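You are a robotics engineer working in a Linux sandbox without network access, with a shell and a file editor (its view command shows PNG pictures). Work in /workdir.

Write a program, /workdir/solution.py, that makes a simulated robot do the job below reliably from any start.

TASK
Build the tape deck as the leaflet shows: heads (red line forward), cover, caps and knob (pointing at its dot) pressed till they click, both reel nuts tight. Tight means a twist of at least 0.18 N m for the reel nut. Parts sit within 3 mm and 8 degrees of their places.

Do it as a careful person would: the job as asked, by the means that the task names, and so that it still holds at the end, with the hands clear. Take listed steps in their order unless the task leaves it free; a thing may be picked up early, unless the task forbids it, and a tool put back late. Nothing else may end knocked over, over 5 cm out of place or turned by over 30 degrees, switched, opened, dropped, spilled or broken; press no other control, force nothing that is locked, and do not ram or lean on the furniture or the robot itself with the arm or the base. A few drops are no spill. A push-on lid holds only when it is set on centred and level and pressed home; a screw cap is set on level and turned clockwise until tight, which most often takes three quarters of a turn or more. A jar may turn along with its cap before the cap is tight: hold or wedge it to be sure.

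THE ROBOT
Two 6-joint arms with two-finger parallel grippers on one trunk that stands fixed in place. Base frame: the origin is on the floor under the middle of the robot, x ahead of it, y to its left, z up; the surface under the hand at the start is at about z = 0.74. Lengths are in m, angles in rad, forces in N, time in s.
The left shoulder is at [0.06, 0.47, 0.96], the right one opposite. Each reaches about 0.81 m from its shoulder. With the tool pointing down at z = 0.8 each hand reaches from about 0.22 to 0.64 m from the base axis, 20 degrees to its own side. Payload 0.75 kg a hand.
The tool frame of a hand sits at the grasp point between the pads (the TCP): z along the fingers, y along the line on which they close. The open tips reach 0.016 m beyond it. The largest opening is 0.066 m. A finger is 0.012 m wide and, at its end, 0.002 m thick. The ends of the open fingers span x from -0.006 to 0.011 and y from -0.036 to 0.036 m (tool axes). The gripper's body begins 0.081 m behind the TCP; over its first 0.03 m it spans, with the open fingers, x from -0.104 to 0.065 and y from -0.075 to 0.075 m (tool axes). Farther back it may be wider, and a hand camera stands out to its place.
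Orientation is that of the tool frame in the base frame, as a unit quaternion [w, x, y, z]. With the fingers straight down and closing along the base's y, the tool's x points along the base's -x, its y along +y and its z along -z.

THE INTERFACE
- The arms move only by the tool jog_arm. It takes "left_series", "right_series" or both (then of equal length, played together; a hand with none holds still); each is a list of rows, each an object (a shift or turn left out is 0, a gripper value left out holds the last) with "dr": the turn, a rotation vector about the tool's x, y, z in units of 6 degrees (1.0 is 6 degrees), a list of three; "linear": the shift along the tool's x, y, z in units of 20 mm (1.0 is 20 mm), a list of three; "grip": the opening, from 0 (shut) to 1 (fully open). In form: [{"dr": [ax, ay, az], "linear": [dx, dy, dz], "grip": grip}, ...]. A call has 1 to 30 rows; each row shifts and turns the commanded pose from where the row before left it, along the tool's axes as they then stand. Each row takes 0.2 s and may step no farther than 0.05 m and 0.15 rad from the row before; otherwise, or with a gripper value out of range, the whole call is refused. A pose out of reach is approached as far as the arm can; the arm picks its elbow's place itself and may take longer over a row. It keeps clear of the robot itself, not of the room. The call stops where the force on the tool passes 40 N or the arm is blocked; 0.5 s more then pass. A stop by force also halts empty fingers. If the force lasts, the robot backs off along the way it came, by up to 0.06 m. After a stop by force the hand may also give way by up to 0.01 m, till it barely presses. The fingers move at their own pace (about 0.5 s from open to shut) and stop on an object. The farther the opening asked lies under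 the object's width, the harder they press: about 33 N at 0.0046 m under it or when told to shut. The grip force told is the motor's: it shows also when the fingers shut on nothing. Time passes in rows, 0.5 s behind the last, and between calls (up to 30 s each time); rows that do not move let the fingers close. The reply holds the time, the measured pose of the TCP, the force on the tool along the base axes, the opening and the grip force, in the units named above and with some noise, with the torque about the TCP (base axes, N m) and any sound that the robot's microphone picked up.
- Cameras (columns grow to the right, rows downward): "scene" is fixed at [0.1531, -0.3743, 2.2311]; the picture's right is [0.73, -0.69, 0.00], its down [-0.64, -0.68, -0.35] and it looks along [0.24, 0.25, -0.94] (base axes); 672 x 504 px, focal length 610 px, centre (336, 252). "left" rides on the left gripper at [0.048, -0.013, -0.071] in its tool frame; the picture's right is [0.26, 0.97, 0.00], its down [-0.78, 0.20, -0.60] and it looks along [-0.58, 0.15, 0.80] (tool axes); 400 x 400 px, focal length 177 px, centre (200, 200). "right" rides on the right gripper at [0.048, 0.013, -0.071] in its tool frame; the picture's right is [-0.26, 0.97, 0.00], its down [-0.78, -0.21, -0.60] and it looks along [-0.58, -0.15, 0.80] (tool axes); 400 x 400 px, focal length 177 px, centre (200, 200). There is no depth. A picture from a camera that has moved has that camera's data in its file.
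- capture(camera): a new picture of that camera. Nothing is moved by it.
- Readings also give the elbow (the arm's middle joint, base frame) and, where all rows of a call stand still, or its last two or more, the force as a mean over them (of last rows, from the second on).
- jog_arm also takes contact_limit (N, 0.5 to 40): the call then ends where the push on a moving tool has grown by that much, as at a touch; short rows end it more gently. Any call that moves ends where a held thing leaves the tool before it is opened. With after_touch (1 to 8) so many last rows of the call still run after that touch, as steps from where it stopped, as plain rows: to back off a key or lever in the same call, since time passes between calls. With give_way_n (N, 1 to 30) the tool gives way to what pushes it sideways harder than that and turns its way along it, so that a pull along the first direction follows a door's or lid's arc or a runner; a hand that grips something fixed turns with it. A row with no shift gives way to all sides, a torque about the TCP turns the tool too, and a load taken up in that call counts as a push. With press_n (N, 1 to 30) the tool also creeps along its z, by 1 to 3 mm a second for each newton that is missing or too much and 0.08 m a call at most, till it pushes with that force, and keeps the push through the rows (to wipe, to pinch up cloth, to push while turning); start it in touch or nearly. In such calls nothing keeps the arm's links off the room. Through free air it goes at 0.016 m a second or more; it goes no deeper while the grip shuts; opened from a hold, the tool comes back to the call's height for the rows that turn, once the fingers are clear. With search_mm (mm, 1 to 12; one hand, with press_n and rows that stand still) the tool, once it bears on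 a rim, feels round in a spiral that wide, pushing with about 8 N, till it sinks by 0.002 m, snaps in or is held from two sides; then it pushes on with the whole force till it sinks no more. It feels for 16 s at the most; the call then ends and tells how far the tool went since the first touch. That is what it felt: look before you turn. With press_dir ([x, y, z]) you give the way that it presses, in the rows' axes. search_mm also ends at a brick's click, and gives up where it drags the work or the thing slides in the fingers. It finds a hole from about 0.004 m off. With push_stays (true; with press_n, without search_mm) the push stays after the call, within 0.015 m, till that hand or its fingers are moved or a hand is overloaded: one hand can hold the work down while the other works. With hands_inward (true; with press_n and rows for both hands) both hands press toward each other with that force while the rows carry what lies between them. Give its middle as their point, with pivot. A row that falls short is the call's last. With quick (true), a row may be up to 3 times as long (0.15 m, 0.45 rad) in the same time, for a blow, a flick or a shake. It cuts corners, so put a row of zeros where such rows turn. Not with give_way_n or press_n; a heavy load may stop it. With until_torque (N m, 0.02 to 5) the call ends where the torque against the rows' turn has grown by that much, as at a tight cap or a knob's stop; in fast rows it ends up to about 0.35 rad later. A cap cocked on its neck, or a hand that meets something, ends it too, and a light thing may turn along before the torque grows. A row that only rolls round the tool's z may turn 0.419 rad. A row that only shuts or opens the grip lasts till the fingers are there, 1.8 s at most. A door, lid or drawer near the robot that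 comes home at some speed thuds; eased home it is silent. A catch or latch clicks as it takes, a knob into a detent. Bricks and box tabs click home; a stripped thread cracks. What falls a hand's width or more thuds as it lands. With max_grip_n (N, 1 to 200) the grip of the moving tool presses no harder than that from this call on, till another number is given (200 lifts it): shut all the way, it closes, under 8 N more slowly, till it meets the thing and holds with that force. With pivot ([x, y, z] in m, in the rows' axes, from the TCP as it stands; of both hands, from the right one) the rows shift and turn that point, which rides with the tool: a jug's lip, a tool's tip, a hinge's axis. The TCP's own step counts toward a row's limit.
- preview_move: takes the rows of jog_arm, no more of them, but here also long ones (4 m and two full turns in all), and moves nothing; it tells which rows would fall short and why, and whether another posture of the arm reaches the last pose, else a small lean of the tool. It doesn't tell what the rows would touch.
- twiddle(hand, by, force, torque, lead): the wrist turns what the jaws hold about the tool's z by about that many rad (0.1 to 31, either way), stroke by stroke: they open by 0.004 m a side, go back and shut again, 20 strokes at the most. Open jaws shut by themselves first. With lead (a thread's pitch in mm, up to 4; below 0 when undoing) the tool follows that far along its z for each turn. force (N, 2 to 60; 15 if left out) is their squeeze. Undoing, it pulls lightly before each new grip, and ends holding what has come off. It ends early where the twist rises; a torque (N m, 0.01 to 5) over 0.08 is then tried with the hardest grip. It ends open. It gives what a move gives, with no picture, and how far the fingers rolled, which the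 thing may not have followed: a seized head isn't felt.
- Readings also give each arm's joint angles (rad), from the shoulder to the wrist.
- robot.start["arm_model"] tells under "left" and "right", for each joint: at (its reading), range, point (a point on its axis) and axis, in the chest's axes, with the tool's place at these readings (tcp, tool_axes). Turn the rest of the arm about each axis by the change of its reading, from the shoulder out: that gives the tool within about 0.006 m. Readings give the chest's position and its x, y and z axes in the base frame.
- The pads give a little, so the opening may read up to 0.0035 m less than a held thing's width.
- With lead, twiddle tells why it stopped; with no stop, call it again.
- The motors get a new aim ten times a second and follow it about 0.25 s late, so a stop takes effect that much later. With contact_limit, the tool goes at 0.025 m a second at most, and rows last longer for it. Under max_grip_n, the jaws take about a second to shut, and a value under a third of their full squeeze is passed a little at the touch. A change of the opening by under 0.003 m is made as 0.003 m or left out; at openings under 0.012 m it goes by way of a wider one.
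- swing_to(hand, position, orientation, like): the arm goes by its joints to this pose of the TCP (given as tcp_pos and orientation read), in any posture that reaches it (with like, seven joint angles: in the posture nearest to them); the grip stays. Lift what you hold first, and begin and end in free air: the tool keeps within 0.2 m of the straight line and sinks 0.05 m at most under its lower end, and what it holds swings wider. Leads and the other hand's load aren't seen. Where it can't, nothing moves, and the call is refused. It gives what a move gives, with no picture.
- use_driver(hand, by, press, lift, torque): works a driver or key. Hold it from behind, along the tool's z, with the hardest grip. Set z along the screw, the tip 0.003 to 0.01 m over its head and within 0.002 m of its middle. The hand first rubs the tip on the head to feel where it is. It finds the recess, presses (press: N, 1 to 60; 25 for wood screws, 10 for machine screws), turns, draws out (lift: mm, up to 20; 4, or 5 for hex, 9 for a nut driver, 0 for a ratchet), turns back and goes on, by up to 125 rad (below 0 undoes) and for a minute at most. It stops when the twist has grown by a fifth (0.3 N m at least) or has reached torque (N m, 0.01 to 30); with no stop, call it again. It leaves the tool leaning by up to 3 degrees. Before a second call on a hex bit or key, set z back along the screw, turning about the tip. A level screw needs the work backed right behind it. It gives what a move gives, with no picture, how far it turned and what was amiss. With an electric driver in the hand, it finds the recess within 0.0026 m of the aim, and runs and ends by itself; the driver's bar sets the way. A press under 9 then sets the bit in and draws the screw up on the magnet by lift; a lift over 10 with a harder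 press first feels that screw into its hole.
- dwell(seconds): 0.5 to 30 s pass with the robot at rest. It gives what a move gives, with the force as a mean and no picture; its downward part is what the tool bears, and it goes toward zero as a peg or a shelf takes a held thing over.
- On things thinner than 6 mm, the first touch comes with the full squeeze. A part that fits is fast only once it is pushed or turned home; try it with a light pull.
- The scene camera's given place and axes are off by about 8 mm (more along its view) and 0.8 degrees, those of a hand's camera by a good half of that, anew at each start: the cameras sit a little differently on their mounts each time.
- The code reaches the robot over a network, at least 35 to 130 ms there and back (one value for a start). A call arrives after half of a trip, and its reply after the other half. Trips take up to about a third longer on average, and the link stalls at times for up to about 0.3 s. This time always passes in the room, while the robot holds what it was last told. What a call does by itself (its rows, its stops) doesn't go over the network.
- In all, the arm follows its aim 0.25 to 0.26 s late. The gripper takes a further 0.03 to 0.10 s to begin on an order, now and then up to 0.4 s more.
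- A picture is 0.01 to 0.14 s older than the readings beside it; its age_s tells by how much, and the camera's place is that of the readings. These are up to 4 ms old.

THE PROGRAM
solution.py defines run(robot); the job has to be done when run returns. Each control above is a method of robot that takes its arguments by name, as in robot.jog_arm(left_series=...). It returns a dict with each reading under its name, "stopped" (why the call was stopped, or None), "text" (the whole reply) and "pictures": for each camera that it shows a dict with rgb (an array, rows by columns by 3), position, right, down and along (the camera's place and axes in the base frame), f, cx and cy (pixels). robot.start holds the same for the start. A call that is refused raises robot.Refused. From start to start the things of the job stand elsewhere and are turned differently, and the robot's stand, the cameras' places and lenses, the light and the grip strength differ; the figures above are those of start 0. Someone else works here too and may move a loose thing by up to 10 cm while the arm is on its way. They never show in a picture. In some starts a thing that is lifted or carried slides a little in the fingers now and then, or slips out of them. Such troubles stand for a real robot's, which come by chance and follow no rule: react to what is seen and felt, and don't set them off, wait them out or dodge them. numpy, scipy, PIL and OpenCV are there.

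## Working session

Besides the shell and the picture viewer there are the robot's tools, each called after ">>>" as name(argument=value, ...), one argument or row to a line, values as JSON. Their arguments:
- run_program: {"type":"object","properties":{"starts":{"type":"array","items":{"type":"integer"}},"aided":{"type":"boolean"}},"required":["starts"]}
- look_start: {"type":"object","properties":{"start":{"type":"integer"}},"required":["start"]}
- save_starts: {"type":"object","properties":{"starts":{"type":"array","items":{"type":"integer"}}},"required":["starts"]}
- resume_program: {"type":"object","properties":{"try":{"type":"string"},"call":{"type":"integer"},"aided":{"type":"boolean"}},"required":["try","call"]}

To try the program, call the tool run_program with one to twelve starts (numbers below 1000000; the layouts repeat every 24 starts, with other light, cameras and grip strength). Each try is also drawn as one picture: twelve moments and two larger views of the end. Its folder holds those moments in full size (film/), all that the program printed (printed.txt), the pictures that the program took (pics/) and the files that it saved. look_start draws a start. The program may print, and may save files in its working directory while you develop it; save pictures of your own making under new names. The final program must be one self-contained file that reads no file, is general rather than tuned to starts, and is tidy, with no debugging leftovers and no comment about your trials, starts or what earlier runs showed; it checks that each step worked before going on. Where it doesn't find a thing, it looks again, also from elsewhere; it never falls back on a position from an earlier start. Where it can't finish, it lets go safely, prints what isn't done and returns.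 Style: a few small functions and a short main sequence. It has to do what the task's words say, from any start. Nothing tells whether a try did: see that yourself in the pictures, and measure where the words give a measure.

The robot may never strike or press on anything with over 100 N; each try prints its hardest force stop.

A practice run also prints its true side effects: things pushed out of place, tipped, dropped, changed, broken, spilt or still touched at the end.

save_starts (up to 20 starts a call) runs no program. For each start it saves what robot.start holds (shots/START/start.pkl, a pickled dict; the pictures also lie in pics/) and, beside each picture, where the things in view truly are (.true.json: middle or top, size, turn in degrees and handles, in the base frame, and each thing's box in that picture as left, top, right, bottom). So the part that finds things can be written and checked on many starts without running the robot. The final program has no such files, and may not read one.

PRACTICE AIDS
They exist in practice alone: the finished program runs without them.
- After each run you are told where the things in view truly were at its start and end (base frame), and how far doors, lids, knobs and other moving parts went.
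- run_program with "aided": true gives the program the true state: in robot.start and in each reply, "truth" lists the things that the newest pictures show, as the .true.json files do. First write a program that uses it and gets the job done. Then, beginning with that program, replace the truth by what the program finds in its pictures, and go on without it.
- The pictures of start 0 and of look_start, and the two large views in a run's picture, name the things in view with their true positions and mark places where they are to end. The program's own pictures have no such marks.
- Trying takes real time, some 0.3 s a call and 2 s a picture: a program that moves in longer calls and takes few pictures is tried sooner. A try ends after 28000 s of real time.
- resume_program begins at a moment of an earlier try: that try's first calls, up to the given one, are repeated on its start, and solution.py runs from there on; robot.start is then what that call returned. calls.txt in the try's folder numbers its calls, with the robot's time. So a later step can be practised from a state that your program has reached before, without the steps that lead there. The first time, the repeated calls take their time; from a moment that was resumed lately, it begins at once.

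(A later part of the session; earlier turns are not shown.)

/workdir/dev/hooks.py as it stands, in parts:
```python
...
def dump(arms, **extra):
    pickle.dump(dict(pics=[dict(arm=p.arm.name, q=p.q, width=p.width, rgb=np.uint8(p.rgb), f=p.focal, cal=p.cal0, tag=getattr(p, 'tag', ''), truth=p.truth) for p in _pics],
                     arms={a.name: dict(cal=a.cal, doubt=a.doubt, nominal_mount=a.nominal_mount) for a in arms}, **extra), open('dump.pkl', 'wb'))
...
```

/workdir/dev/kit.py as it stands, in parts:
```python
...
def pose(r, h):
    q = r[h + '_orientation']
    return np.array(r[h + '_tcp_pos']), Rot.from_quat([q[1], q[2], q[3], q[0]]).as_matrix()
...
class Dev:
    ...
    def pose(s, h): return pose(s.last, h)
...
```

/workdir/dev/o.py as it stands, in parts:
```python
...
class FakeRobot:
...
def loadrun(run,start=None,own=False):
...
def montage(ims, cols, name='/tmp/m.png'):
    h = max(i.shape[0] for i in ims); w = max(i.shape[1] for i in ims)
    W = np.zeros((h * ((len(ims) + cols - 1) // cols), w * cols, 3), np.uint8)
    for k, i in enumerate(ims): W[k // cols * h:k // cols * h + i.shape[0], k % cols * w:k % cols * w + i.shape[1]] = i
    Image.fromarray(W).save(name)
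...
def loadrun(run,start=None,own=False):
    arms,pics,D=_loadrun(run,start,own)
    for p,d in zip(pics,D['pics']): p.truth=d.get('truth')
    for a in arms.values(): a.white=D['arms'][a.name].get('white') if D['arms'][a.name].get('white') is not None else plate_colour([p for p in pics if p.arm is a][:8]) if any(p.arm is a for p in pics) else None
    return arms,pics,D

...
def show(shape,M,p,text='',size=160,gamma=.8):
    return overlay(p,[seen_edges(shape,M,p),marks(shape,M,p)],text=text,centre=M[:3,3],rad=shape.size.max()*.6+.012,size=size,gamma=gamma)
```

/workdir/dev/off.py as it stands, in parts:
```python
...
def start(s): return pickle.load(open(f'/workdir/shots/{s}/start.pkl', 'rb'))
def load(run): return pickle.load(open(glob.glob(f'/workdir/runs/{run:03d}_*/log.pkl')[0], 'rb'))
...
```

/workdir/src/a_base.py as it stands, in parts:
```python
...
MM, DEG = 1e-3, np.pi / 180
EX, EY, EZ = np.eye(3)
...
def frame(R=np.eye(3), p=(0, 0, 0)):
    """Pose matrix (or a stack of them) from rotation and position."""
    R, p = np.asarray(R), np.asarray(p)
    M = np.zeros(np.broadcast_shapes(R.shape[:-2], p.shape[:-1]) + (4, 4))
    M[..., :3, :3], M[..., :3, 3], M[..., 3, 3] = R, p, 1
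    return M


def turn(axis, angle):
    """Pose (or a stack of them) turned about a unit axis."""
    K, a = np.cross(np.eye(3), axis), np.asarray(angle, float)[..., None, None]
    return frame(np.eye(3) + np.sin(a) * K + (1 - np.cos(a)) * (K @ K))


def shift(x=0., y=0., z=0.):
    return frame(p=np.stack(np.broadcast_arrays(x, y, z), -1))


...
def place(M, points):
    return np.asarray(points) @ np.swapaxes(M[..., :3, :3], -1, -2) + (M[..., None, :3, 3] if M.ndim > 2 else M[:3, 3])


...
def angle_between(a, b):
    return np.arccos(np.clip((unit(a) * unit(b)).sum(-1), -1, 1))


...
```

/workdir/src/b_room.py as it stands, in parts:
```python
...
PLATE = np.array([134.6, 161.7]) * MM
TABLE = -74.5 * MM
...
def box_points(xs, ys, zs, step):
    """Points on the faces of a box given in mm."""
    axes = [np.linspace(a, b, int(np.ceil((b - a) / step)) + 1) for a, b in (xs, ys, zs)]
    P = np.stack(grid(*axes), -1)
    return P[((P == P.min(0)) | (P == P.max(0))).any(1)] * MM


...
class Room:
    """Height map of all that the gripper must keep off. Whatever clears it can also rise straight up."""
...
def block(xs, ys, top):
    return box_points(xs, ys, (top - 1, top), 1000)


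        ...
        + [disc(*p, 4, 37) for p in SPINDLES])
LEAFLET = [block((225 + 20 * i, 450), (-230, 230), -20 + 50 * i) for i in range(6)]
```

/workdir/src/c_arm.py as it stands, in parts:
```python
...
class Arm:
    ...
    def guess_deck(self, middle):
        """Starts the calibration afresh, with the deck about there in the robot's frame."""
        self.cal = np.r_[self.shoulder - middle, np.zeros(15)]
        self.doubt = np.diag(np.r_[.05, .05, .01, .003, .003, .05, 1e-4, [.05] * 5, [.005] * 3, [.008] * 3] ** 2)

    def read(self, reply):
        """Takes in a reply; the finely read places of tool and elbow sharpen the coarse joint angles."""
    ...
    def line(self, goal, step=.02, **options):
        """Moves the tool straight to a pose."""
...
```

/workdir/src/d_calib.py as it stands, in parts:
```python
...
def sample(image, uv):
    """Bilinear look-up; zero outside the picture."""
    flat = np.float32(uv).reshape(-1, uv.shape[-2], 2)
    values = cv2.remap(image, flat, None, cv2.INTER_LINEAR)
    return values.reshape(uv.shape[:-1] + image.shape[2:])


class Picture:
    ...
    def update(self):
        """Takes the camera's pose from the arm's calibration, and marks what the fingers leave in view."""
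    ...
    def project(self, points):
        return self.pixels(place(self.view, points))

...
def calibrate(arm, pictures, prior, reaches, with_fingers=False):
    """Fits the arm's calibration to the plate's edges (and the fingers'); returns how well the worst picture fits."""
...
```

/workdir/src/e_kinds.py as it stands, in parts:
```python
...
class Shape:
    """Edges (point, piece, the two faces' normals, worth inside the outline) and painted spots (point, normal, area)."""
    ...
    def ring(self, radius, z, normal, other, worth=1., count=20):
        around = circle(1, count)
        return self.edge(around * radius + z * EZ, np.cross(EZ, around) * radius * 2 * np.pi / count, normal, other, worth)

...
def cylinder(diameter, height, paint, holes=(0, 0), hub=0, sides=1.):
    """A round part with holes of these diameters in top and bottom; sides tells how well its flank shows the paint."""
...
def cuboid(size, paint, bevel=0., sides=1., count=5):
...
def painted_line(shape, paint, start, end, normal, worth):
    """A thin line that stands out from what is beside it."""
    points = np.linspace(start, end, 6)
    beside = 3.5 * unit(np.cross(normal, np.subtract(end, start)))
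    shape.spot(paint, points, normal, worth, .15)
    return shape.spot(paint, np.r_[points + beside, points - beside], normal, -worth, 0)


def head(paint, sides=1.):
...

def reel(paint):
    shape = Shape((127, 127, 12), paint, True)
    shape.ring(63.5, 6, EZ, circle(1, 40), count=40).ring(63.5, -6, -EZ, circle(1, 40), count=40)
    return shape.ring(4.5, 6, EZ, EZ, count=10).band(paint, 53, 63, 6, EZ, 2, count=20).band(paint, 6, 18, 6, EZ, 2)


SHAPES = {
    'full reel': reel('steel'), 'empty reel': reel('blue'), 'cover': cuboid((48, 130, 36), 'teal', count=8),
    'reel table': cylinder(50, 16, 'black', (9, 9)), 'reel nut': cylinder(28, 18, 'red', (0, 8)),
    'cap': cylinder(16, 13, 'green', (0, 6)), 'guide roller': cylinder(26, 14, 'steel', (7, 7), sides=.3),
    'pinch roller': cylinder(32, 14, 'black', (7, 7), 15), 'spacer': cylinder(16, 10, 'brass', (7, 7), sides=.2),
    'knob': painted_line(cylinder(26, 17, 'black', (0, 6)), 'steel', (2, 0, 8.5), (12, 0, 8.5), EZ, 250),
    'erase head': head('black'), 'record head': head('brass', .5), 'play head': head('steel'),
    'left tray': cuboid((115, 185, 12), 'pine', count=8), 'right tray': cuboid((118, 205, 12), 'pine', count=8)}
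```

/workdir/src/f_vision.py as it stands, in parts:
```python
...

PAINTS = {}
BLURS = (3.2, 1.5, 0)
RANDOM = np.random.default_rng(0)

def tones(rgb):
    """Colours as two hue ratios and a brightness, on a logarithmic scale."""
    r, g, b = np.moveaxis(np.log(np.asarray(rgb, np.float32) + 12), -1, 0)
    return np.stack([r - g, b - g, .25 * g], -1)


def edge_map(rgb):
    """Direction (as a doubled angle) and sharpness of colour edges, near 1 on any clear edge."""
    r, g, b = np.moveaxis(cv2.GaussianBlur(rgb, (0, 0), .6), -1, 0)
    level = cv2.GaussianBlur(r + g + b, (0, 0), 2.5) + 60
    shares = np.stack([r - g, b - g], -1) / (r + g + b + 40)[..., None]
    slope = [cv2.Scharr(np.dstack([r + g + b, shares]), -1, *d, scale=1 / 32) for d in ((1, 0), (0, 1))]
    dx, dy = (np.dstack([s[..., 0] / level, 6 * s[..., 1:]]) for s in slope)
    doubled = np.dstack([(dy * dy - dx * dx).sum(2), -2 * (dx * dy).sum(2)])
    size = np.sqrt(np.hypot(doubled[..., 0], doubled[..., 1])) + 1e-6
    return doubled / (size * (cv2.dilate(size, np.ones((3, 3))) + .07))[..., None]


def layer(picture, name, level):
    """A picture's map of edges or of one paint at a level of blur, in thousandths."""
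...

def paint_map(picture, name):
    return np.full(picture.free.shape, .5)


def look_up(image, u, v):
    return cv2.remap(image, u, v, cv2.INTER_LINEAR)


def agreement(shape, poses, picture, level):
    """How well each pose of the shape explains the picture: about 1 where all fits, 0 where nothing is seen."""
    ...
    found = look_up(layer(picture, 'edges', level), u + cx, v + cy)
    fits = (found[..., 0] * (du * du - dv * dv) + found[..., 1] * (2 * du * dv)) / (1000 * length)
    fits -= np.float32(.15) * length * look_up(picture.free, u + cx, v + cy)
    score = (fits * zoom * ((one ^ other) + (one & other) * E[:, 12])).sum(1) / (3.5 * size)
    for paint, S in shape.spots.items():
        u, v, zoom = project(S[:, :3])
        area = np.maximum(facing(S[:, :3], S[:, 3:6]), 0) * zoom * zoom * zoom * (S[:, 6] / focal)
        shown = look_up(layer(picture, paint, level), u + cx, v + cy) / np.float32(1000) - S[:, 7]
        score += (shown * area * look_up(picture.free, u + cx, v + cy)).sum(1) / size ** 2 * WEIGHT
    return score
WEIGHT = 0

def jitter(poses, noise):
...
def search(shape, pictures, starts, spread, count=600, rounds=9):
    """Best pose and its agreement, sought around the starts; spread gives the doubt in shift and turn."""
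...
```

```bash
cd /workdir && python3 - <<'E'
s=open('src/f_vision.py').read()
a=s.index('def tones'); b=s.index('def edge_map')
s=s[:a]+'''def ramp(x, zero, one):
    return np.clip((x - zero) / (one - zero), 0, 1)


def paint_map(picture, name):
    """How much each pixel looks like a paint, from 0 to 1."""
    r, g, b = np.moveaxis(picture.rgb / np.float32(picture.arm.white), -1, 0)
    red, blue = np.log((r + 12) / (g + 12)), np.log((b + 12) / (g + 12))
    purple, warm = red + blue, (red - blue) / 2
    return {'red': lambda: ramp(purple, .12, .45) * ramp(red, .1, .3) * ramp(r, 10, 40),
            'green': lambda: ramp(red, .1, -.1) * ramp(blue, -.04, -.16) * ramp(purple, -.15, -.35),
            'blue': lambda: ramp(warm, -.05, -.25) * ramp(blue, .1, .25),
            'teal': lambda: ramp(red, -.03, -.15) * ramp(abs(blue - .02), .25, .12) * ramp(purple, 0, -.1),
            'brass': lambda: np.maximum(ramp(purple, -.1, -.3) * ramp(red, -.2, -.08), .6 * ramp(g, 215, 240)),
            'pine': lambda: ramp(purple, -.02, -.12) * ramp(warm, .04, .14) * ramp(g, 50, 90),
            'steel': lambda: ramp(abs(warm), .2, .1) * ramp(abs(purple - .03), .2, .1) * ramp(g, 25, 85),
            'black': lambda: ramp(abs(warm), .3, .14) * ramp(abs(purple - .04), .3, .15) * ramp(g, 150, 70),
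            'hole': lambda: ramp(g / (cv2.GaussianBlur(g, (0, 0), 3) + 5), .9, .4)}[name]()


'''+s[b:]
a=s.index('def paint_map(picture, name):\n    return np.full'); b=s.index('def look_up')
s=s[:a]+s[b:]
s=s.replace(' / size ** 2 * WEIGHT',' / size ** 2').replace('WEIGHT = 0\n','\n').replace('PAINTS = {}\n','')
open('src/f_vision.py','w').write(s)
E
cat > /tmp/a.py <<'E'
exec(open('/workdir/dev/o.py').read())
out=pickle.load(open('/tmp/fits.pkl','rb'))
for s in (24,25,27,28,29,30,31):
    arms,pics,D=loadrun(14,s)
    for mode in (0,1):
        if mode:
            for a in arms.values():
                cal=a.cal.copy(); a.guess_deck(a.shoulder-cal[:3]); prior=a.cal,a.doubt; a.cal=cal
                calibrate(a,[p for p in pics if p.arm is a and (not p.tag or p.tag=='survey')],prior,(3,2,2),True)
            for p in pics: p.update()
        o={'left':[],'right':[]}
        for s2,n,idx,M,sc,x in out:
            if s2!=s or sc<.5 or not SHAPES[n].is_round: continue
            P=[pics[i] for i in idx]
            if angle_between(P[0].camera[:3,3]-M[:3,3],P[1].camera[:3,3]-M[:3,3])<.35: continue
            M,sc=search(SHAPES[n],P,M[None],[.002,.002,.002,0,0,0],600,12)
            o[P[0].arm.name].append(round(float(M[2,3]-x['centre'][2]+.8145)*1e3,1))
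        print(s,mode,o)
E
python3 /tmp/a.py
```

```text
24 0 {'left': [-1.2, 0.7, -0.2, 0.0, 0.9], 'right': [-2.4, -0.3, -0.6, -1.3, 0.2, 1.3, 0.4, 0.3, -0.6, 0.2]}
24 1 {'left': [-1.1, 0.8, 0.5, 0.1, 0.6], 'right': [-1.5, 0.4, -0.1, -0.8, -0.0, 1.5, 0.7, 0.3, -0.6, 0.6]}
25 0 {'left': [-1.4, -0.4], 'right': [0.7, 1.3, 1.9, 1.4, -0.2, 1.8, 3.3]}
25 1 {'left': [0.2, 0.7], 'right': [-0.7, 0.4, 1.6, 1.5, -0.5, 1.7, 2.6]}
27 0 {'left': [-1.7, 0.3, 0.9, -1.1, 0.0], 'right': [-0.8, 1.2, -0.3, 0.7]}
27 1 {'left': [-1.2, 0.5, 0.7, -1.2, -0.1], 'right': [-0.8, 1.1, -0.4, 1.3]}
28 0 {'left': [0.9, 2.3], 'right': [-1.9, -0.1, -2.4, -1.0, -0.0, -0.3, -2.6, -1.6]}
28 1 {'left': [0.9, 2.2], 'right': [-0.1, 0.8, -1.1, -0.2, 1.8, -0.7, -2.4, -1.3]}
29 0 {'left': [0.7, 2.9], 'right': [0.5, 1.4, 0.6, -0.6, 2.1, 1.6, 0.5]}
29 1 {'left': [0.9, 2.9], 'right': [0.2, 1.2, 0.1, -1.2, 1.3, 1.2, 0.0]}
30 0 {'left': [-0.6, 0.7, -0.3, 0.1], 'right': [-2.2, -0.4, 0.5, -0.4, -1.6, -2.4, -0.1, 1.3, 1.7, 3.3]}
30 1 {'left': [-1.4, 0.7, 0.2, -0.1], 'right': [-1.0, 0.4, 0.6, 0.7, -0.7, -2.3, 0.9, 1.4, 1.4, 2.3]}
31 0 {'left': [-1.6, 1.1, 1.2, 2.0], 'right': [-1.5, -0.1, 1.6, -0.8, 1.7, -2.6, 0.8, 0.1, -1.5]}
31 1 {'left': [-1.1, 1.4, 1.0, 1.9], 'right': [-1.0, 0.5, 1.6, -0.6, 1.8, -2.6, 0.8, 0.3, -1.3]}
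```

```bash
cd /workdir && cat > /tmp/a.py <<'E'
exec(open('/workdir/dev/o.py').read())
out=pickle.load(open('/tmp/fits.pkl','rb')); data={}
for s in (24,25,27,28,29,30,31):
    arms,pics,D=loadrun(14,s)
    for s2,n,idx,M,sc,x in out:
        if s2!=s or sc<.45 or not SHAPES[n].is_round: continue
        data.setdefault(n,[]).append(([pics[i] for i in idx],M,x))
def edgeonly(sh): sh=copy.copy(sh); sh.spots={}; return sh
for n,L in data.items():
    sh=SHAPES[n]; R=[]; dz=[]
    for P,M,x in L:
        M1,sc=search(sh,P,M[None],[.002,.002,.002,0,0,0],400,12); dz.append((M1[2,3]-x['centre'][2]+.8145)*1e3)
        p=P[0]; M=M.copy(); M[2,3]=x['centre'][2]-.8145; M,_=search(sh,[p],M[None],[.002,.002,0,0,0,0],400,12)
        rs=np.arange(1.5,sh.size[0]*500+3,.1)
        R.append([agreement(Shape(sh.size*1e3,'',True).ring(r,sh.size[2]*500,EZ,EZ,count=40),M[None],p,2)[0]/r*sh.size[0]*500 for r in rs])
    R=np.mean(R,0); pk=[(round(2*rs[i],1),round(float(R[i]),2)) for i in range(1,len(R)-1) if R[i]>=R[max(0,i-8):i+9].max() and R[i]>.15]
    print(n,[(float(a),b) for a,b in pk],'dz %.1f +- %.1f'%(np.mean(dz),np.std(dz)))
E
python3 /tmp/a.py
```

```text
reel table [(7.8, 0.53), (49.2, 0.49)] dz -1.0 +- 1.1
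full reel [(3.2, 0.25), (7.6, 0.55), (44.8, 0.24), (102.4, 0.17), (108.0, 0.32), (127.4, 0.55)] dz 0.6 +- 0.5
empty reel [(5.6, 0.6), (44.0, 0.25), (103.4, 0.28), (108.0, 0.24), (127.4, 0.59)] dz 0.4 +- 0.8
spacer [(4.2, 0.56), (16.4, 0.51)] dz 0.7 +- 1.3
guide roller [(5.2, 0.58), (27.0, 0.59)] dz 1.5 +- 1.8
pinch roller [(4.2, 0.56), (15.4, 0.62), (31.2, 0.52)] dz -0.7 +- 1.0
reel nut [(28.0, 0.59)] dz 0.2 +- 1.6
cap [(15.4, 0.61)] dz 0.9 +- 2.2
```

```bash
cd /workdir && cp /tmp/a.py /tmp/dims.py && for G in 1.6 2.2; do cat > /tmp/pre.py <<E
exec(open('/workdir/dev/o.py').read())
def edge_map(rgb):
    rgb=cv2.GaussianBlur(((rgb+4)/255)**$G,(0,0),.6)
    r, g, b = np.moveaxis(rgb, -1, 0)
    level = (cv2.GaussianBlur(r + g + b, (0, 0), 2.5) + 3*(20/255)**$G)*$G
    shares = np.stack([r - g, b - g], -1) / (r + g + b + 3*(16/255)**$G)[..., None]/$G
    slope = [cv2.Scharr(np.dstack([r + g + b, shares]), -1, *d, scale=1 / 32) for d in ((1, 0), (0, 1))]
    dx, dy = (np.dstack([s[..., 0] / level, 5 * s[..., 1:]]) for s in slope)
    doubled = np.dstack([(dy * dy - dx * dx).sum(2), -2 * (dx * dy).sum(2)])
    size = np.sqrt(np.hypot(doubled[..., 0], doubled[..., 1])) + 1e-6
    return doubled / (size * (cv2.dilate(size, np.ones((3, 3))) + .07))[..., None]
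E
tail -n +2 /tmp/dims.py >> /tmp/pre.py; python3 /tmp/pre.py; done
```

```text
reel table [(8.0, 0.49), (49.2, 0.48)] dz -1.1 +- 0.9
full reel [(3.2, 0.24), (7.6, 0.54), (44.8, 0.24), (102.6, 0.16), (108.0, 0.32), (127.4, 0.54)] dz 0.6 +- 0.4
empty reel [(5.8, 0.6), (44.0, 0.24), (103.4, 0.25), (108.0, 0.25), (127.4, 0.58)] dz 0.4 +- 0.8
spacer [(4.4, 0.53), (16.4, 0.48)] dz 0.6 +- 1.3
guide roller [(5.6, 0.55), (26.8, 0.58)] dz 1.2 +- 1.7
pinch roller [(4.2, 0.55), (15.0, 0.61), (31.2, 0.5)] dz -0.8 +- 0.9
reel nut [(28.2, 0.58)] dz 0.1 +- 1.7
cap [(15.4, 0.6)] dz 0.9 +- 2.2
reel table [(8.0, 0.47), (49.0, 0.47)] dz -1.1 +- 1.0
full reel [(7.6, 0.53), (44.8, 0.24), (108.2, 0.32), (127.4, 0.54)] dz 0.6 +- 0.3
empty reel [(5.8, 0.59), (44.0, 0.23), (103.4, 0.22), (108.0, 0.23), (127.6, 0.57)] dz 0.5 +- 0.9
spacer [(3.4, 0.46), (5.8, 0.47), (16.4, 0.47)] dz 0.6 +- 1.3
guide roller [(5.8, 0.52), (26.8, 0.58)] dz 1.3 +- 1.7
pinch roller [(3.6, 0.51), (14.8, 0.6), (31.2, 0.48)] dz -0.8 +- 1.0
reel nut [(28.2, 0.56)] dz 0.4 +- 1.7
cap [(15.4, 0.59)] dz 0.8 +- 2.3
```

```bash
cd /workdir && python3 - <<'E'
s=open('src/e_kinds.py').read()
a=s.index('SHAPES = {')
s=s[:a]+'''SHAPES = {
    'full reel': reel('steel'), 'empty reel': reel('blue'), 'cover': cuboid((48, 130, 36), 'teal', count=8),
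    'reel table': cylinder(49.3, 16, 'black', (8, 8)), 'reel nut': cylinder(28, 18, 'red', (0, 8)),
    'cap': cylinder(15.6, 13, 'green', (0, 5)), 'guide roller': cylinder(26.6, 14, 'steel', (5.4, 5.4), sides=.3),
    'pinch roller': cylinder(31.4, 14, 'black', (4.6, 4.6), 15.3), 'spacer': cylinder(16.3, 10, 'brass', (4.6, 4.6), sides=.2),
    'knob': painted_line(cylinder(26, 17, 'black', (0, 5)), 'steel', (2, 0, 8.5), (12, 0, 8.5), EZ, 250),
    'erase head': head('black'), 'record head': head('brass', .5), 'play head': head('steel'),
    'left tray': cuboid((115, 185, 12), 'pine', count=8), 'right tray': cuboid((118, 205, 12), 'pine', count=8)}
'''
s=s.replace("ring(63.5,","ring(63.7,").replace("shape.ring(4.5, 6","shape.ring(3.4, 6")
open('src/e_kinds.py','w').write(s)
E
cat >> dev/o.py <<'E'

def ortho(pics,z=TABLE,cell=.002,xr=(-.28,.42),yr=(-.62,.68)):
    x,y=np.meshgrid(np.arange(xr[1],xr[0],-cell),np.arange(yr[1],yr[0],-cell),indexing='ij'); P=np.stack([x,y,0*x+z],-1); A=0;W=1e-12
    for p in pics:
        uv=p.project(P); d=p.camera[:3,3]-P; w=sample(p.free,uv)*(d[...,2]/norm(d,axis=-1))**30*(place(p.view,P)[...,2]>.02)
        A=A+sample(p.rgb,uv)*w[...,None]; W=W+w
    return np.uint8(np.clip(A/W[...,None],0,255))
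E
cat > /tmp/a.py <<'E'
exec(open('/workdir/dev/o.py').read())
ims=[]
for s in (24,25,27,28,29,30):
    arms,pics,D=loadrun(14,s); im=ortho([p for p in pics if p.tag=='survey'])
    for x in (.2,.25): cv2.line(im,(0,int((.42-x)/.002)),(649,int((.42-x)/.002)),(0,255,255))
    ims.append(im)
montage(ims,2)
E
python3 /tmp/a.py
```

```text
(no output)
```

View /tmp/m.png

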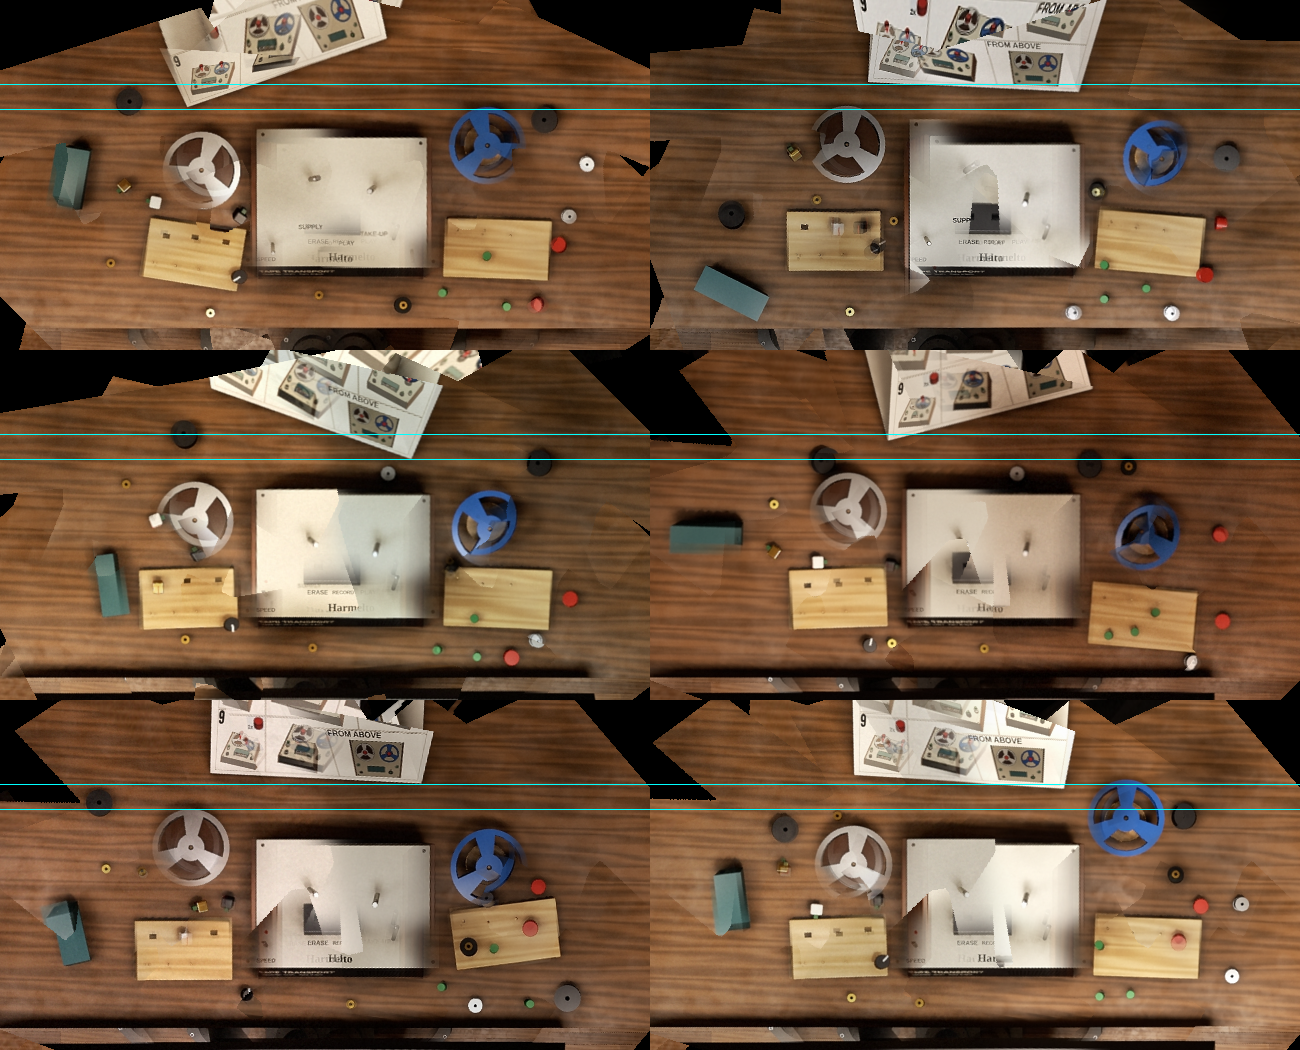

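```bash
cd /workdir && cat > /tmp/a.py <<'E'
exec(open('/workdir/dev/o.py').read())
from scipy.optimize import minimize
arms,pics,D=loadrun(14,29)
# leaflet from the scene picture of layout 5: corners by threshold
st=FakeRobot(29).start['pictures']['scene']; 
def fitdims(make,dims,P,M,spread,steps,rounds=3):
    dims=list(dims)
    for r in range(rounds):
        M,sc=search(make(dims),P,M[None],np.array(spread)/(1+2*r),1500,10)
        for i in range(len(dims)):
            o=[]
            for d in np.arange(-3,4)*steps[i]/(1+r):
                d2=list(dims); d2[i]+=d; sh=make(d2); sh.spots={}; m,s=search(sh,P,M[None],np.array(spread)/6,200,7); o.append((s*sh.scale,d,m))
            _,d,M=max(o,key=lambda x:x[0]); dims[i]+=d
    return np.round(dims,1),M,sc
def near(P,c,n=4): return sorted([p for p in P if place(p.view,c)[2]>.05 and sample(p.free,p.project(np.array([c])))[0]>.9],key=lambda p:norm(p.camera[:3,3]-c))[:n]
ims=[]
for s,lt,rt,cv,kn in ((29,(-.078,.285,0),(-.04,-.36,.14),(-.04,.535,.3),(-.168,.186)),(24,(-.088,.285,-.14),(-.078,-.315,-.03),(.07,.535,-.1),(-.13,.205)),(30,(-.078,.3,0),(-.073,-.315,-.03),(.02,.52,.1),(-.1,.215))):
    arms,pics,D=loadrun(14,s); P=pics
    for name,g,dims,z in (('lt',lt,(115,185),TABLE+.006),('rt',rt,(118,205),TABLE+.006)):
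        c=np.array([g[0],g[1],z]); V=near([p for p in P if p.tag=='survey'],c,5); mk=lambda d:cuboid((*d,12),'pine',count=10)
        d,M,sc=fitdims(mk,dims,V,frame(p=c)@turn(EZ,g[2]),[.012,.012,0,0,0,.06],(2,2)); print(s,name,d,M[:3,3],sc)
    c=np.array([cv[0],cv[1],TABLE+.018]); V=near(P,c,6); mk=lambda d:cuboid(d,'teal',count=10)
    d,M,sc=fitdims(mk,(48,130,36),V,frame(p=c)@turn(EZ,cv[2]+np.pi/2),[.012,.012,.002,0,0,.2],(1,1,1)); print(s,'cover',d,M[:3,3]-[0,0,TABLE],sc)
    ims+=[show(mk(d),M,p,size=260) for p in V]
    c=np.array([*kn,TABLE+.015]); V=near(P,c,6); mk=lambda d:painted_line(cylinder(d[0],d[1],'black'),'steel',(2,0,d[1]/2),(12,0,d[1]/2),EZ,250)
    M,sc=search(mk((26,17)),V,frame(p=c)@turn(EZ,np.arange(36)*np.pi/18),[.008,.008,.008,0,0,.1],4000)
    d,M,sc=fitdims(mk,(26,17),V,M,[.002,.002,.002,0,0,.1],(.7,1)); print(s,'knob',d,M[:3,3]-[0,0,TABLE],sc)
    ims+=[show(mk(d),M,p,size=260) for p in V]
montage(ims[:24],6)
E
python3 /tmp/a.py
```

```text
29 lt [119. 189.] [-0.079  0.315 -0.068] 0.6047573
29 rt [119. 209.] [-0.047 -0.331 -0.068] 0.9417424
29 cover [ 48.  124.5  34. ] [-0.046  0.535  0.019] 0.76229995
29 knob [25.  17.2] [-0.169  0.188  0.009] 0.8627959
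24 lt [119.  189.3] [-0.087  0.295 -0.068] 0.817099
24 rt [119. 209.] [-0.076 -0.315 -0.068] 0.9903795
24 cover [ 47.5 124.5  34.2] [0.067 0.53  0.018] 0.9266796
24 knob [24.4 17.5] [-0.133  0.209  0.02 ] 0.89898247
30 lt [119. 189.] [-0.075  0.305 -0.068] 0.55513686
30 rt [119.  208.7] [-0.073 -0.314 -0.068] 0.8448494
30 cover [ 47.8 124.5  34. ] [0.023 0.511 0.018] 1.1234862
30 knob [25.3 16.5] [-0.106  0.222  0.021] 0.43899587
```

View /tmp/m.png

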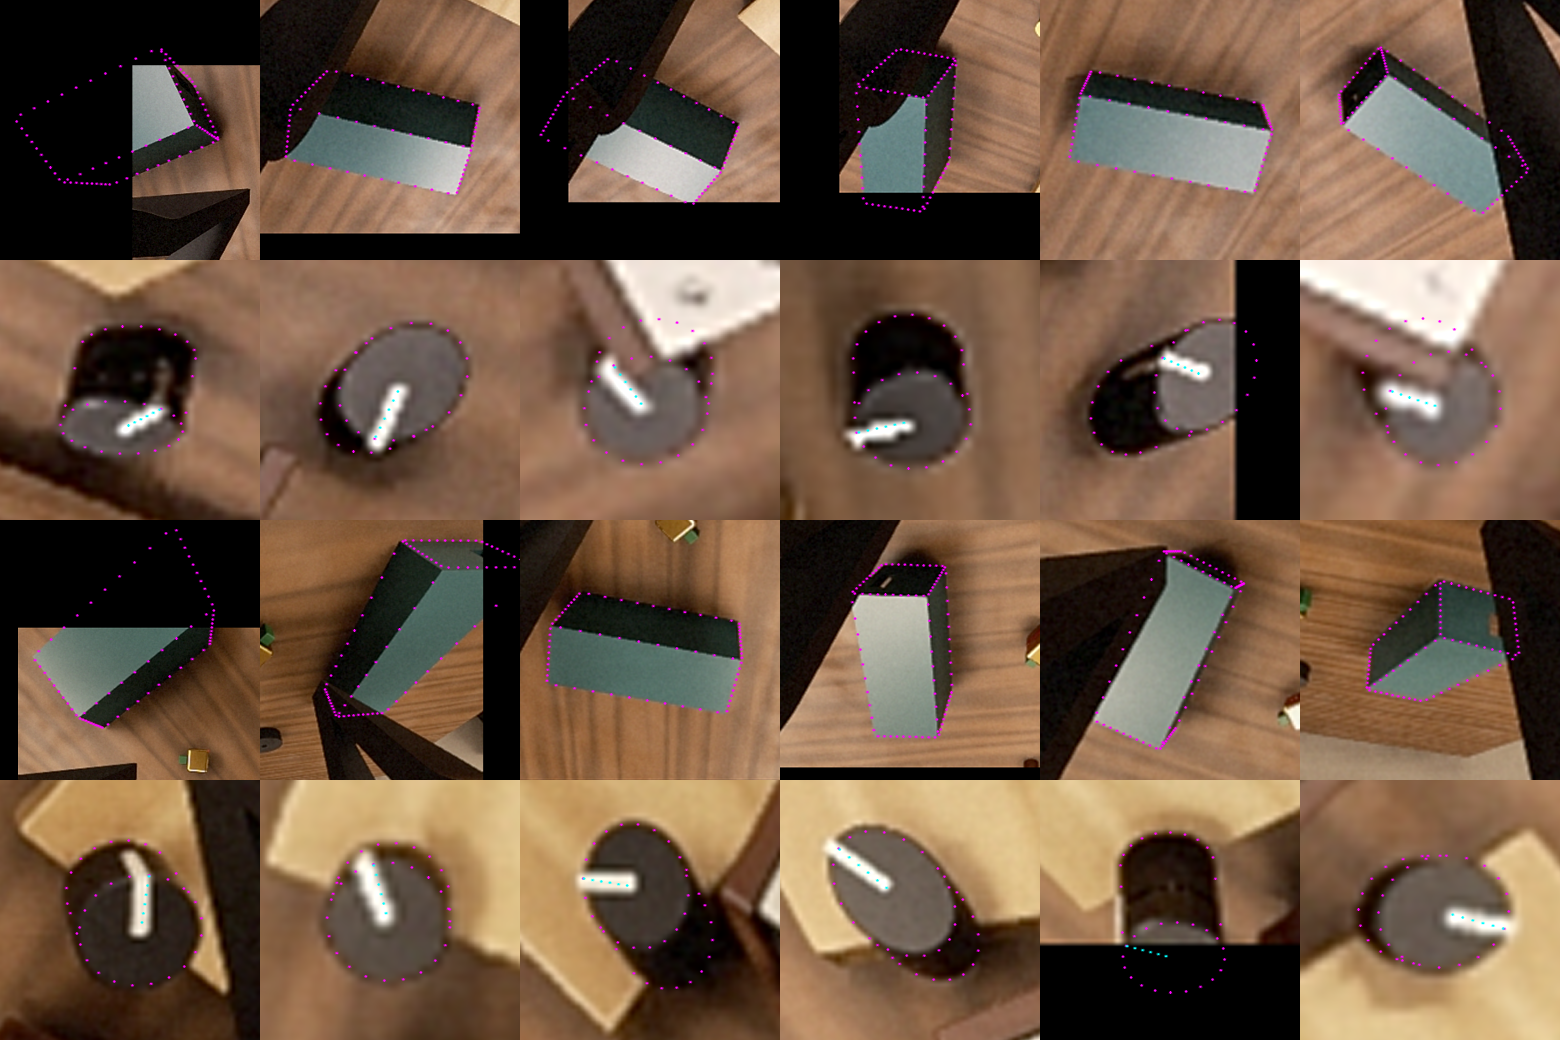

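```bash
cd /workdir && cat > /tmp/a.py <<'E'
exec(open('/workdir/dev/o.py').read())
p=FakeRobot(0).start['pictures']['scene']
def g(u,v,z):
    r=np.array(p['along'])+(u-p['cx'])/p['f']*np.array(p['right'])+(v-p['cy'])/p['f']*np.array(p['down']); o=np.array(p['position']); return o+r*(z-o[2])/r[2]
a,b=g(339,151,.74),g(476,214,.74); print(a,b,norm(a-b))
for z in (.9,.95,.97,1.0,1.03):
    c,d=g(367,48,z),g(524,118,z); print(z,c,d,norm(c-d),norm(c-a),norm(d-b),np.degrees(angle_between(c-a,EZ)),np.degrees(angle_between(c-a,b-a)))
E
python3 /tmp/a.py
```

```text
[0.744 0.241 0.74 ] [ 0.879 -0.148  0.74 ] 0.4123786389952437
0.9 [0.948 0.351 0.9  ] [ 1.087 -0.077  0.9  ] 0.4494973640202405 0.28165159910467596 0.2721541310441136 55.38371175488447 97.38251582399587
0.95 [0.918 0.323 0.95 ] [ 1.052 -0.088  0.95 ] 0.43261293144491764 0.2851302066896573 0.27877036096770497 42.56540730119133 94.07317046066503
0.97 [0.906 0.313 0.97 ] [ 1.038 -0.092  0.97 ] 0.4258591584147886 0.2905215503447359 0.2851848467646128 37.657244172610376 92.73801223309145
1.0 [0.889 0.296 1.   ] [ 1.017 -0.099  1.   ] 0.415728498869595 0.3025529989222121 0.2984465342166877 30.755920836382895 90.81728348759324
1.03 [0.871 0.28  1.03 ] [ 0.996 -0.106  1.03 ] 0.40559783932440135 0.3188262106907104 0.31557364638977936 24.551736095271572 89.05705355463428
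```

```bash
cd /workdir && python3 - <<'E'
s=open('src/e_kinds.py').read()
s=s.replace("cuboid((48, 130, 36), 'teal', count=8)","cuboid((48, 124.5, 35), 'teal', count=8)")
s=s.replace("cuboid((115, 185, 12)","cuboid((119, 189, 12)").replace("cuboid((118, 205, 12), 'pine', count=8)}","cuboid((119, 209, 12), 'pine', count=8),\n    'leaflet': cuboid((297, 420, 1), 'steel', count=12)}")
s=s.replace("painted_line(cylinder(26, 17, 'black', (0, 5)), 'steel', (2, 0, 8.5), (12, 0, 8.5), EZ, 250)","knob()")
s=s.replace('''def reel(paint):''','''def knob():
    shape = painted_line(cylinder(25, 17, 'black', (0, 5)), 'white', (2, 0, 8.5), (12, 0, 8.5), EZ, 300)
    return painted_line(shape, 'white', (12.5, 0, -1), (12.5, 0, 8), EX, 100)


def reel(paint):''')
open('src/e_kinds.py','w').write(s)
s=open('src/f_vision.py').read()
s=s.replace("""            'black': lambda""","""            'white': lambda: ramp(abs(warm), .3, .15) * ramp(g / (cv2.GaussianBlur(g, (0, 0), 3) + 5), 1, 1.4),
            'black': lambda""")
open('src/f_vision.py','w').write(s)
s=open('src/b_room.py').read()
s=s[:s.index('LEAFLET =')]
open('src/b_room.py','w').write(s)
E
cat > src/g_scene.py <<'E'


# ---------------------------------------------------------------- the things on the table

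COUNTS = {'spacer': 3, 'cap': 3, 'guide roller': 2, 'reel table': 2, 'reel nut': 2}
FIXTURES = ('left tray', 'right tray', 'leaflet')
TRAY, STAND = TABLE + 12 * MM, TABLE + 36 * MM
YAWS = turn(EZ, np.arange(36) * 10 * DEG)
SURE = .5
UNSEEN = [block((-300, 300), (-700, 700), 0)] + [block((200 + 25 * i, 600), (-330, 330), -25 + 45 * i) for i in range(6)]


class Part:
    def __init__(self, kind, pose, score):
        self.kind, self.shape, self.pose, self.score = kind, SHAPES[kind], pose, score
        self.fitted = False

    def outlines(self):
        """Point sets that stand for the part in a Room."""
        if self.kind == 'leaflet':
            return [place(self.pose, box_points((x, x + 50), (-220, 220), (0, 10), 1000)) for x in range(-160, 140, 50)]
        return [place(self.pose, self.shape.hull)]

    def covers(self, points, margin=0.):
        """Whether points lie within the part's outline."""
        local = abs(place(inv(self.pose), points))
        if self.shape.is_round:
            local[..., 0], local[..., 1] = norm(local[..., :2], axis=-1), 0
        return (local < self.shape.size / 2 + margin).all(-1)


def lying(shape, R):
    """The shape turned by R, with its lowest point at height zero."""
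    return shift(z=-place(R, shape.hull)[:, 2].min()) @ R


def rests(kind):
    """The ways in which a kind of thing lies on a level surface."""
    shape, upright, flipped, side = SHAPES[kind], np.eye(4), turn(EX, np.pi), turn(EX, np.pi / 2)
    if kind == 'leaflet':
        return [lying(shape, turn(EY, -60 * DEG))]
    if kind in FIXTURES or kind.endswith(' reel'):
        return [lying(shape, upright)]
    if kind.endswith('head'):
        return [shift(z=10 * MM)] + [lying(shape, R) for R in (upright, flipped, *(side @ YAWS[::9]))]
    if kind == 'knob':
        return [lying(shape, R) for R in (upright, flipped, *(side @ YAWS[::9]))]
    if kind == 'cover':
        return [lying(shape, R) for R in (upright, turn(EY, np.pi / 2))]
    return [lying(shape, R) for R in ((upright, flipped, side) if kind in ('cap', 'reel nut') else (upright, side))]


def floors(kind, spot, parts):
    """Heights of what a thing at that spot may lie on."""
    if kind in FIXTURES:
        return [TABLE]
    if (abs(spot[:2]) < PLATE + .005).all():
        return [0.]
    if kind.endswith(' reel'):
        return [STAND, TABLE]
    trays = [p for p in parts if p.kind.endswith('tray')]
    if any(p.covers(np.r_[spot[:2], p.pose[2, 3]], .015) for p in trays):
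        return [TABLE, TRAY]
    return [TABLE]


def resting_starts(kind, spot, parts):
    """For each way to lie at a spot, poses to start a search from."""
    return [shift(*spot[:2], z) @ YAWS @ rest for z in floors(kind, spot, parts) for rest in rests(kind)]


def sight(picture, points):
    """How well a picture shows the points: from nearby, from above, and not behind fingers or deck."""
    ray = picture.camera[:3, 3] - points
    over = points[..., :2] + ray[..., :2] * np.maximum(-points[..., 2:], 0) / ray[..., 2:]
    hidden = (abs(over) < PLATE + .004).all(-1) & (points[..., 2] < 0)
    steep = np.maximum(ray[..., 2], 0) / norm(ray, axis=-1)
    return sample(picture.free, picture.project(points)) * ~hidden * steep ** 4 / (ray * ray).sum(-1)


def best_views(pictures, point, count):
    worth = np.array([sight(p, point[None])[0] for p in pictures])
    return [pictures[i] for i in np.argsort(-worth)[:count] if worth[i] > .08 * worth.max()]


class Overview:
    """Pictures laid together over the table, to tell where a paint shows."""
    CELL = 3 * MM

    def __init__(self, pictures):
        self.pictures, self.looks = pictures, {}
        self.x, self.y = np.meshgrid(np.arange(-.28, .34, self.CELL), np.arange(-.68, .72, self.CELL), indexing='ij')
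        self.on_deck = (abs(self.x) < PLATE[0]) & (abs(self.y) < PLATE[1])

    def evidence(self, paint, height):
        if height not in self.looks:
            points = np.stack([self.x, self.y, height + np.where(self.on_deck, 0, TABLE)], -1)
            self.looks[height] = [(np.float32(p.project(points)), np.float32(sight(p, points))) for p in self.pictures]
        shown = sum(sample(layer(p, paint, 2), uv) * worth for p, (uv, worth) in zip(self.pictures, self.looks[height]))
        return shown / (1000 * sum(worth for _, worth in self.looks[height]) + 500)

    def candidates(self, kind, count):
        """The spots that look most like a patch of the kind's paint and size."""
        shape = SHAPES[kind]
        heights = (.048, .012) if kind.endswith(' reel') else (.03,) if kind == 'cover' else (.012, .024)
        size = shape.scale / self.CELL
        maps = [self.evidence(shape.paint, h) for h in heights]
        blobs = np.max([cv2.GaussianBlur(m, (0, 0), .3 * size) - cv2.GaussianBlur(m, (0, 0), .6 * size) for m in maps], 0)
        peaks = np.argwhere((blobs == cv2.dilate(blobs, np.ones((int(size * .6) * 2 + 1,) * 2))) & (blobs > .03))
        peaks = sorted(map(tuple, peaks), key=lambda i: -blobs[i])[:count]
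        return [np.array([self.x[i], self.y[i], heights[0] + TABLE * ~self.on_deck[i]]) for i in peaks]


def sightings(kind, overview, parts):
    """Likely places of a kind of thing, as parts with their scores."""
    found, shape = [], SHAPES[kind]
    for spot in overview.candidates(kind, 2 if kind.endswith('tray') else 7 + COUNTS.get(kind, 1)):
        views = best_views(overview.pictures, spot, 4)
        starts = np.concatenate(resting_starts(kind, spot, parts))
        doubt = .002 + .1 * shape.scale
        if views:
            found.append(Part(kind, *search(shape, views, starts, [doubt, doubt, 0, 0, 0, .1], 700, 7)))
    return found


def find_leaflet(pictures):
    views = best_views(pictures, np.array([.3, 0, 0]), 4)
    starts = shift(.37, 0, TABLE) @ rests('leaflet')[0]
    return Part('leaflet', *search(SHAPES['leaflet'], views, starts[None], [.04, .07, 0, 0, 0, .25], 4000))


def adopt(found, parts):
    """Adds the best sightings to the parts, as long as their kind is short and their place is free."""
    for new in sorted(found, key=lambda p: -p.score):
        short = sum(p.kind == new.kind for p in parts) < COUNTS.get(new.kind, 1)
        taken = any(p.covers(new.pose[:3, 3], 3 * MM) or new.covers(p.pose[:3, 3], 3 * MM)
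                    for p in parts if (p.kind in FIXTURES) == (new.kind in FIXTURES))
        if short and not taken and new.score > SURE:
            parts.append(new)


def take_stock(pictures, parts):
    """Seeks all kinds of things that are missing among the parts."""
    overview = Overview(pictures)
    for kinds in (FIXTURES[:2], [k for k in SHAPES if k not in FIXTURES]):
        missing = [k for k in kinds if sum(p.kind == k for p in parts) < COUNTS.get(k, 1)]
        adopt([new for kind in missing for new in sightings(kind, overview, parts)], parts)
E
cat > dev/t_survey.py <<'E'
exec(open('/workdir/dev/o.py').read())
ims=[]
runs=[tuple(map(int,a.split('.'))) for a in sys.argv[1:]] or [(14,24),(14,25),(14,27),(14,28),(14,29),(14,30),(14,31),(12,19),(13,2),(13,11),(13,14),(13,17)]
_adopt=adopt
def adopt(found,parts):
    _adopt(found,parts); global rest; rest=[f for f in found if f not in parts]
for r,s in runs:
    arms,pics,D=loadrun(r,s); S=[p for p in pics if p.tag=='survey']; t=time.time()
    parts=[]; take_stock(S,parts); parts.append(find_leaflet(pics[:30])); t=time.time()-t
    im=ortho(S)
    for p in parts:
        for o in p.outlines():
            uv=np.c_[(.68-o[:,1])/.002,(.42-o[:,0])/.002]; cv2.polylines(im,[cv2.convexHull(np.int32(uv))],True,(255,0,255))
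        u=p.pose[:3,3]; cv2.putText(im,p.kind[:3]+'%d'%(p.score*10),(int((.68-u[1])/.002)+6,int((.42-u[0])/.002)-5),0,.4,(0,255,255))
    ims.append(im)
    miss=[k for k in SHAPES if sum(p.kind==k for p in parts)<COUNTS.get(k,1)]
    free=[f for f in rest if not any(p.covers(f.pose[:3,3],.004) for p in parts if p.kind not in FIXTURES)]
    print(s,'%.1fs'%t,'missing',miss,'low',[(p.kind,round(float(p.score),2)) for p in sorted(parts,key=lambda p:p.score)[:3]],'false',[(p.kind,round(float(p.score),2)) for p in sorted(free,key=lambda p:-p.score)[:3]])
    pickle.dump([(p.kind,p.pose,p.score) for p in parts],open(f'/tmp/parts{s}.pkl','wb'))
montage(ims,3)
E
python3 dev/t_survey.py
```

```text
24 4.4s missing ['pinch roller', 'erase head'] low [('leaflet', 0.28), ('full reel', 0.77), ('empty reel', 0.86)] false [('play head', 1.1), ('play head', 1.01), ('spacer', 0.84)]
25 3.6s missing [] low [('leaflet', 0.36), ('left tray', 0.65), ('reel nut', 0.68)] false [('play head', 1.06), ('erase head', 1.01), ('play head', 0.93)]
27 3.7s missing [] low [('leaflet', 0.3), ('pinch roller', 0.53), ('erase head', 0.58)] false [('play head', 0.9), ('play head', 0.85), ('play head', 0.77)]
28 3.8s missing ['knob'] low [('leaflet', 0.31), ('pinch roller', 0.51), ('right tray', 0.63)] false [('play head', 1.02), ('erase head', 0.89), ('spacer', 0.87)]
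29 3.7s missing ['guide roller', 'erase head'] low [('leaflet', 0.24), ('left tray', 0.6), ('empty reel', 0.74)] false [('play head', 0.87), ('play head', 0.86), ('play head', 0.84)]
30 3.9s missing [] low [('leaflet', 0.25), ('left tray', 0.54), ('pinch roller', 0.69)] false [('play head', 0.96), ('play head', 0.91), ('play head', 0.9)]
31 3.9s missing ['pinch roller'] low [('leaflet', 0.32), ('empty reel', 0.82), ('record head', 0.82)] false [('spacer', 0.91), ('play head', 0.89), ('play head', 0.84)]
19 3.9s missing ['pinch roller', 'knob'] low [('leaflet', 0.43), ('empty reel', 0.69), ('full reel', 0.74)] false [('play head', 1.03), ('play head', 0.95), ('play head', 0.86)]
2 4.1s missing ['pinch roller'] low [('leaflet', 0.36), ('erase head', 0.64), ('left tray', 0.78)] false [('play head', 1.12), ('play head', 0.83), ('play head', 0.82)]
11 3.9s missing ['pinch roller'] low [('leaflet', 0.35), ('empty reel', 0.57), ('guide roller', 0.63)] false [('play head', 0.96), ('play head', 0.96), ('play head', 0.95)]
14 3.7s missing ['pinch roller', 'record head'] low [('leaflet', 0.3), ('spacer', 0.7), ('left tray', 0.74)] false [('play head', 0.93), ('record head', 0.49), ('guide roller', 0.47)]
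17 3.8s missing ['pinch roller'] low [('leaflet', 0.35), ('guide roller', 0.51), ('empty reel', 0.78)] false [('knob', 0.95), ('erase head', 0.87), ('play head', 0.84)]
```

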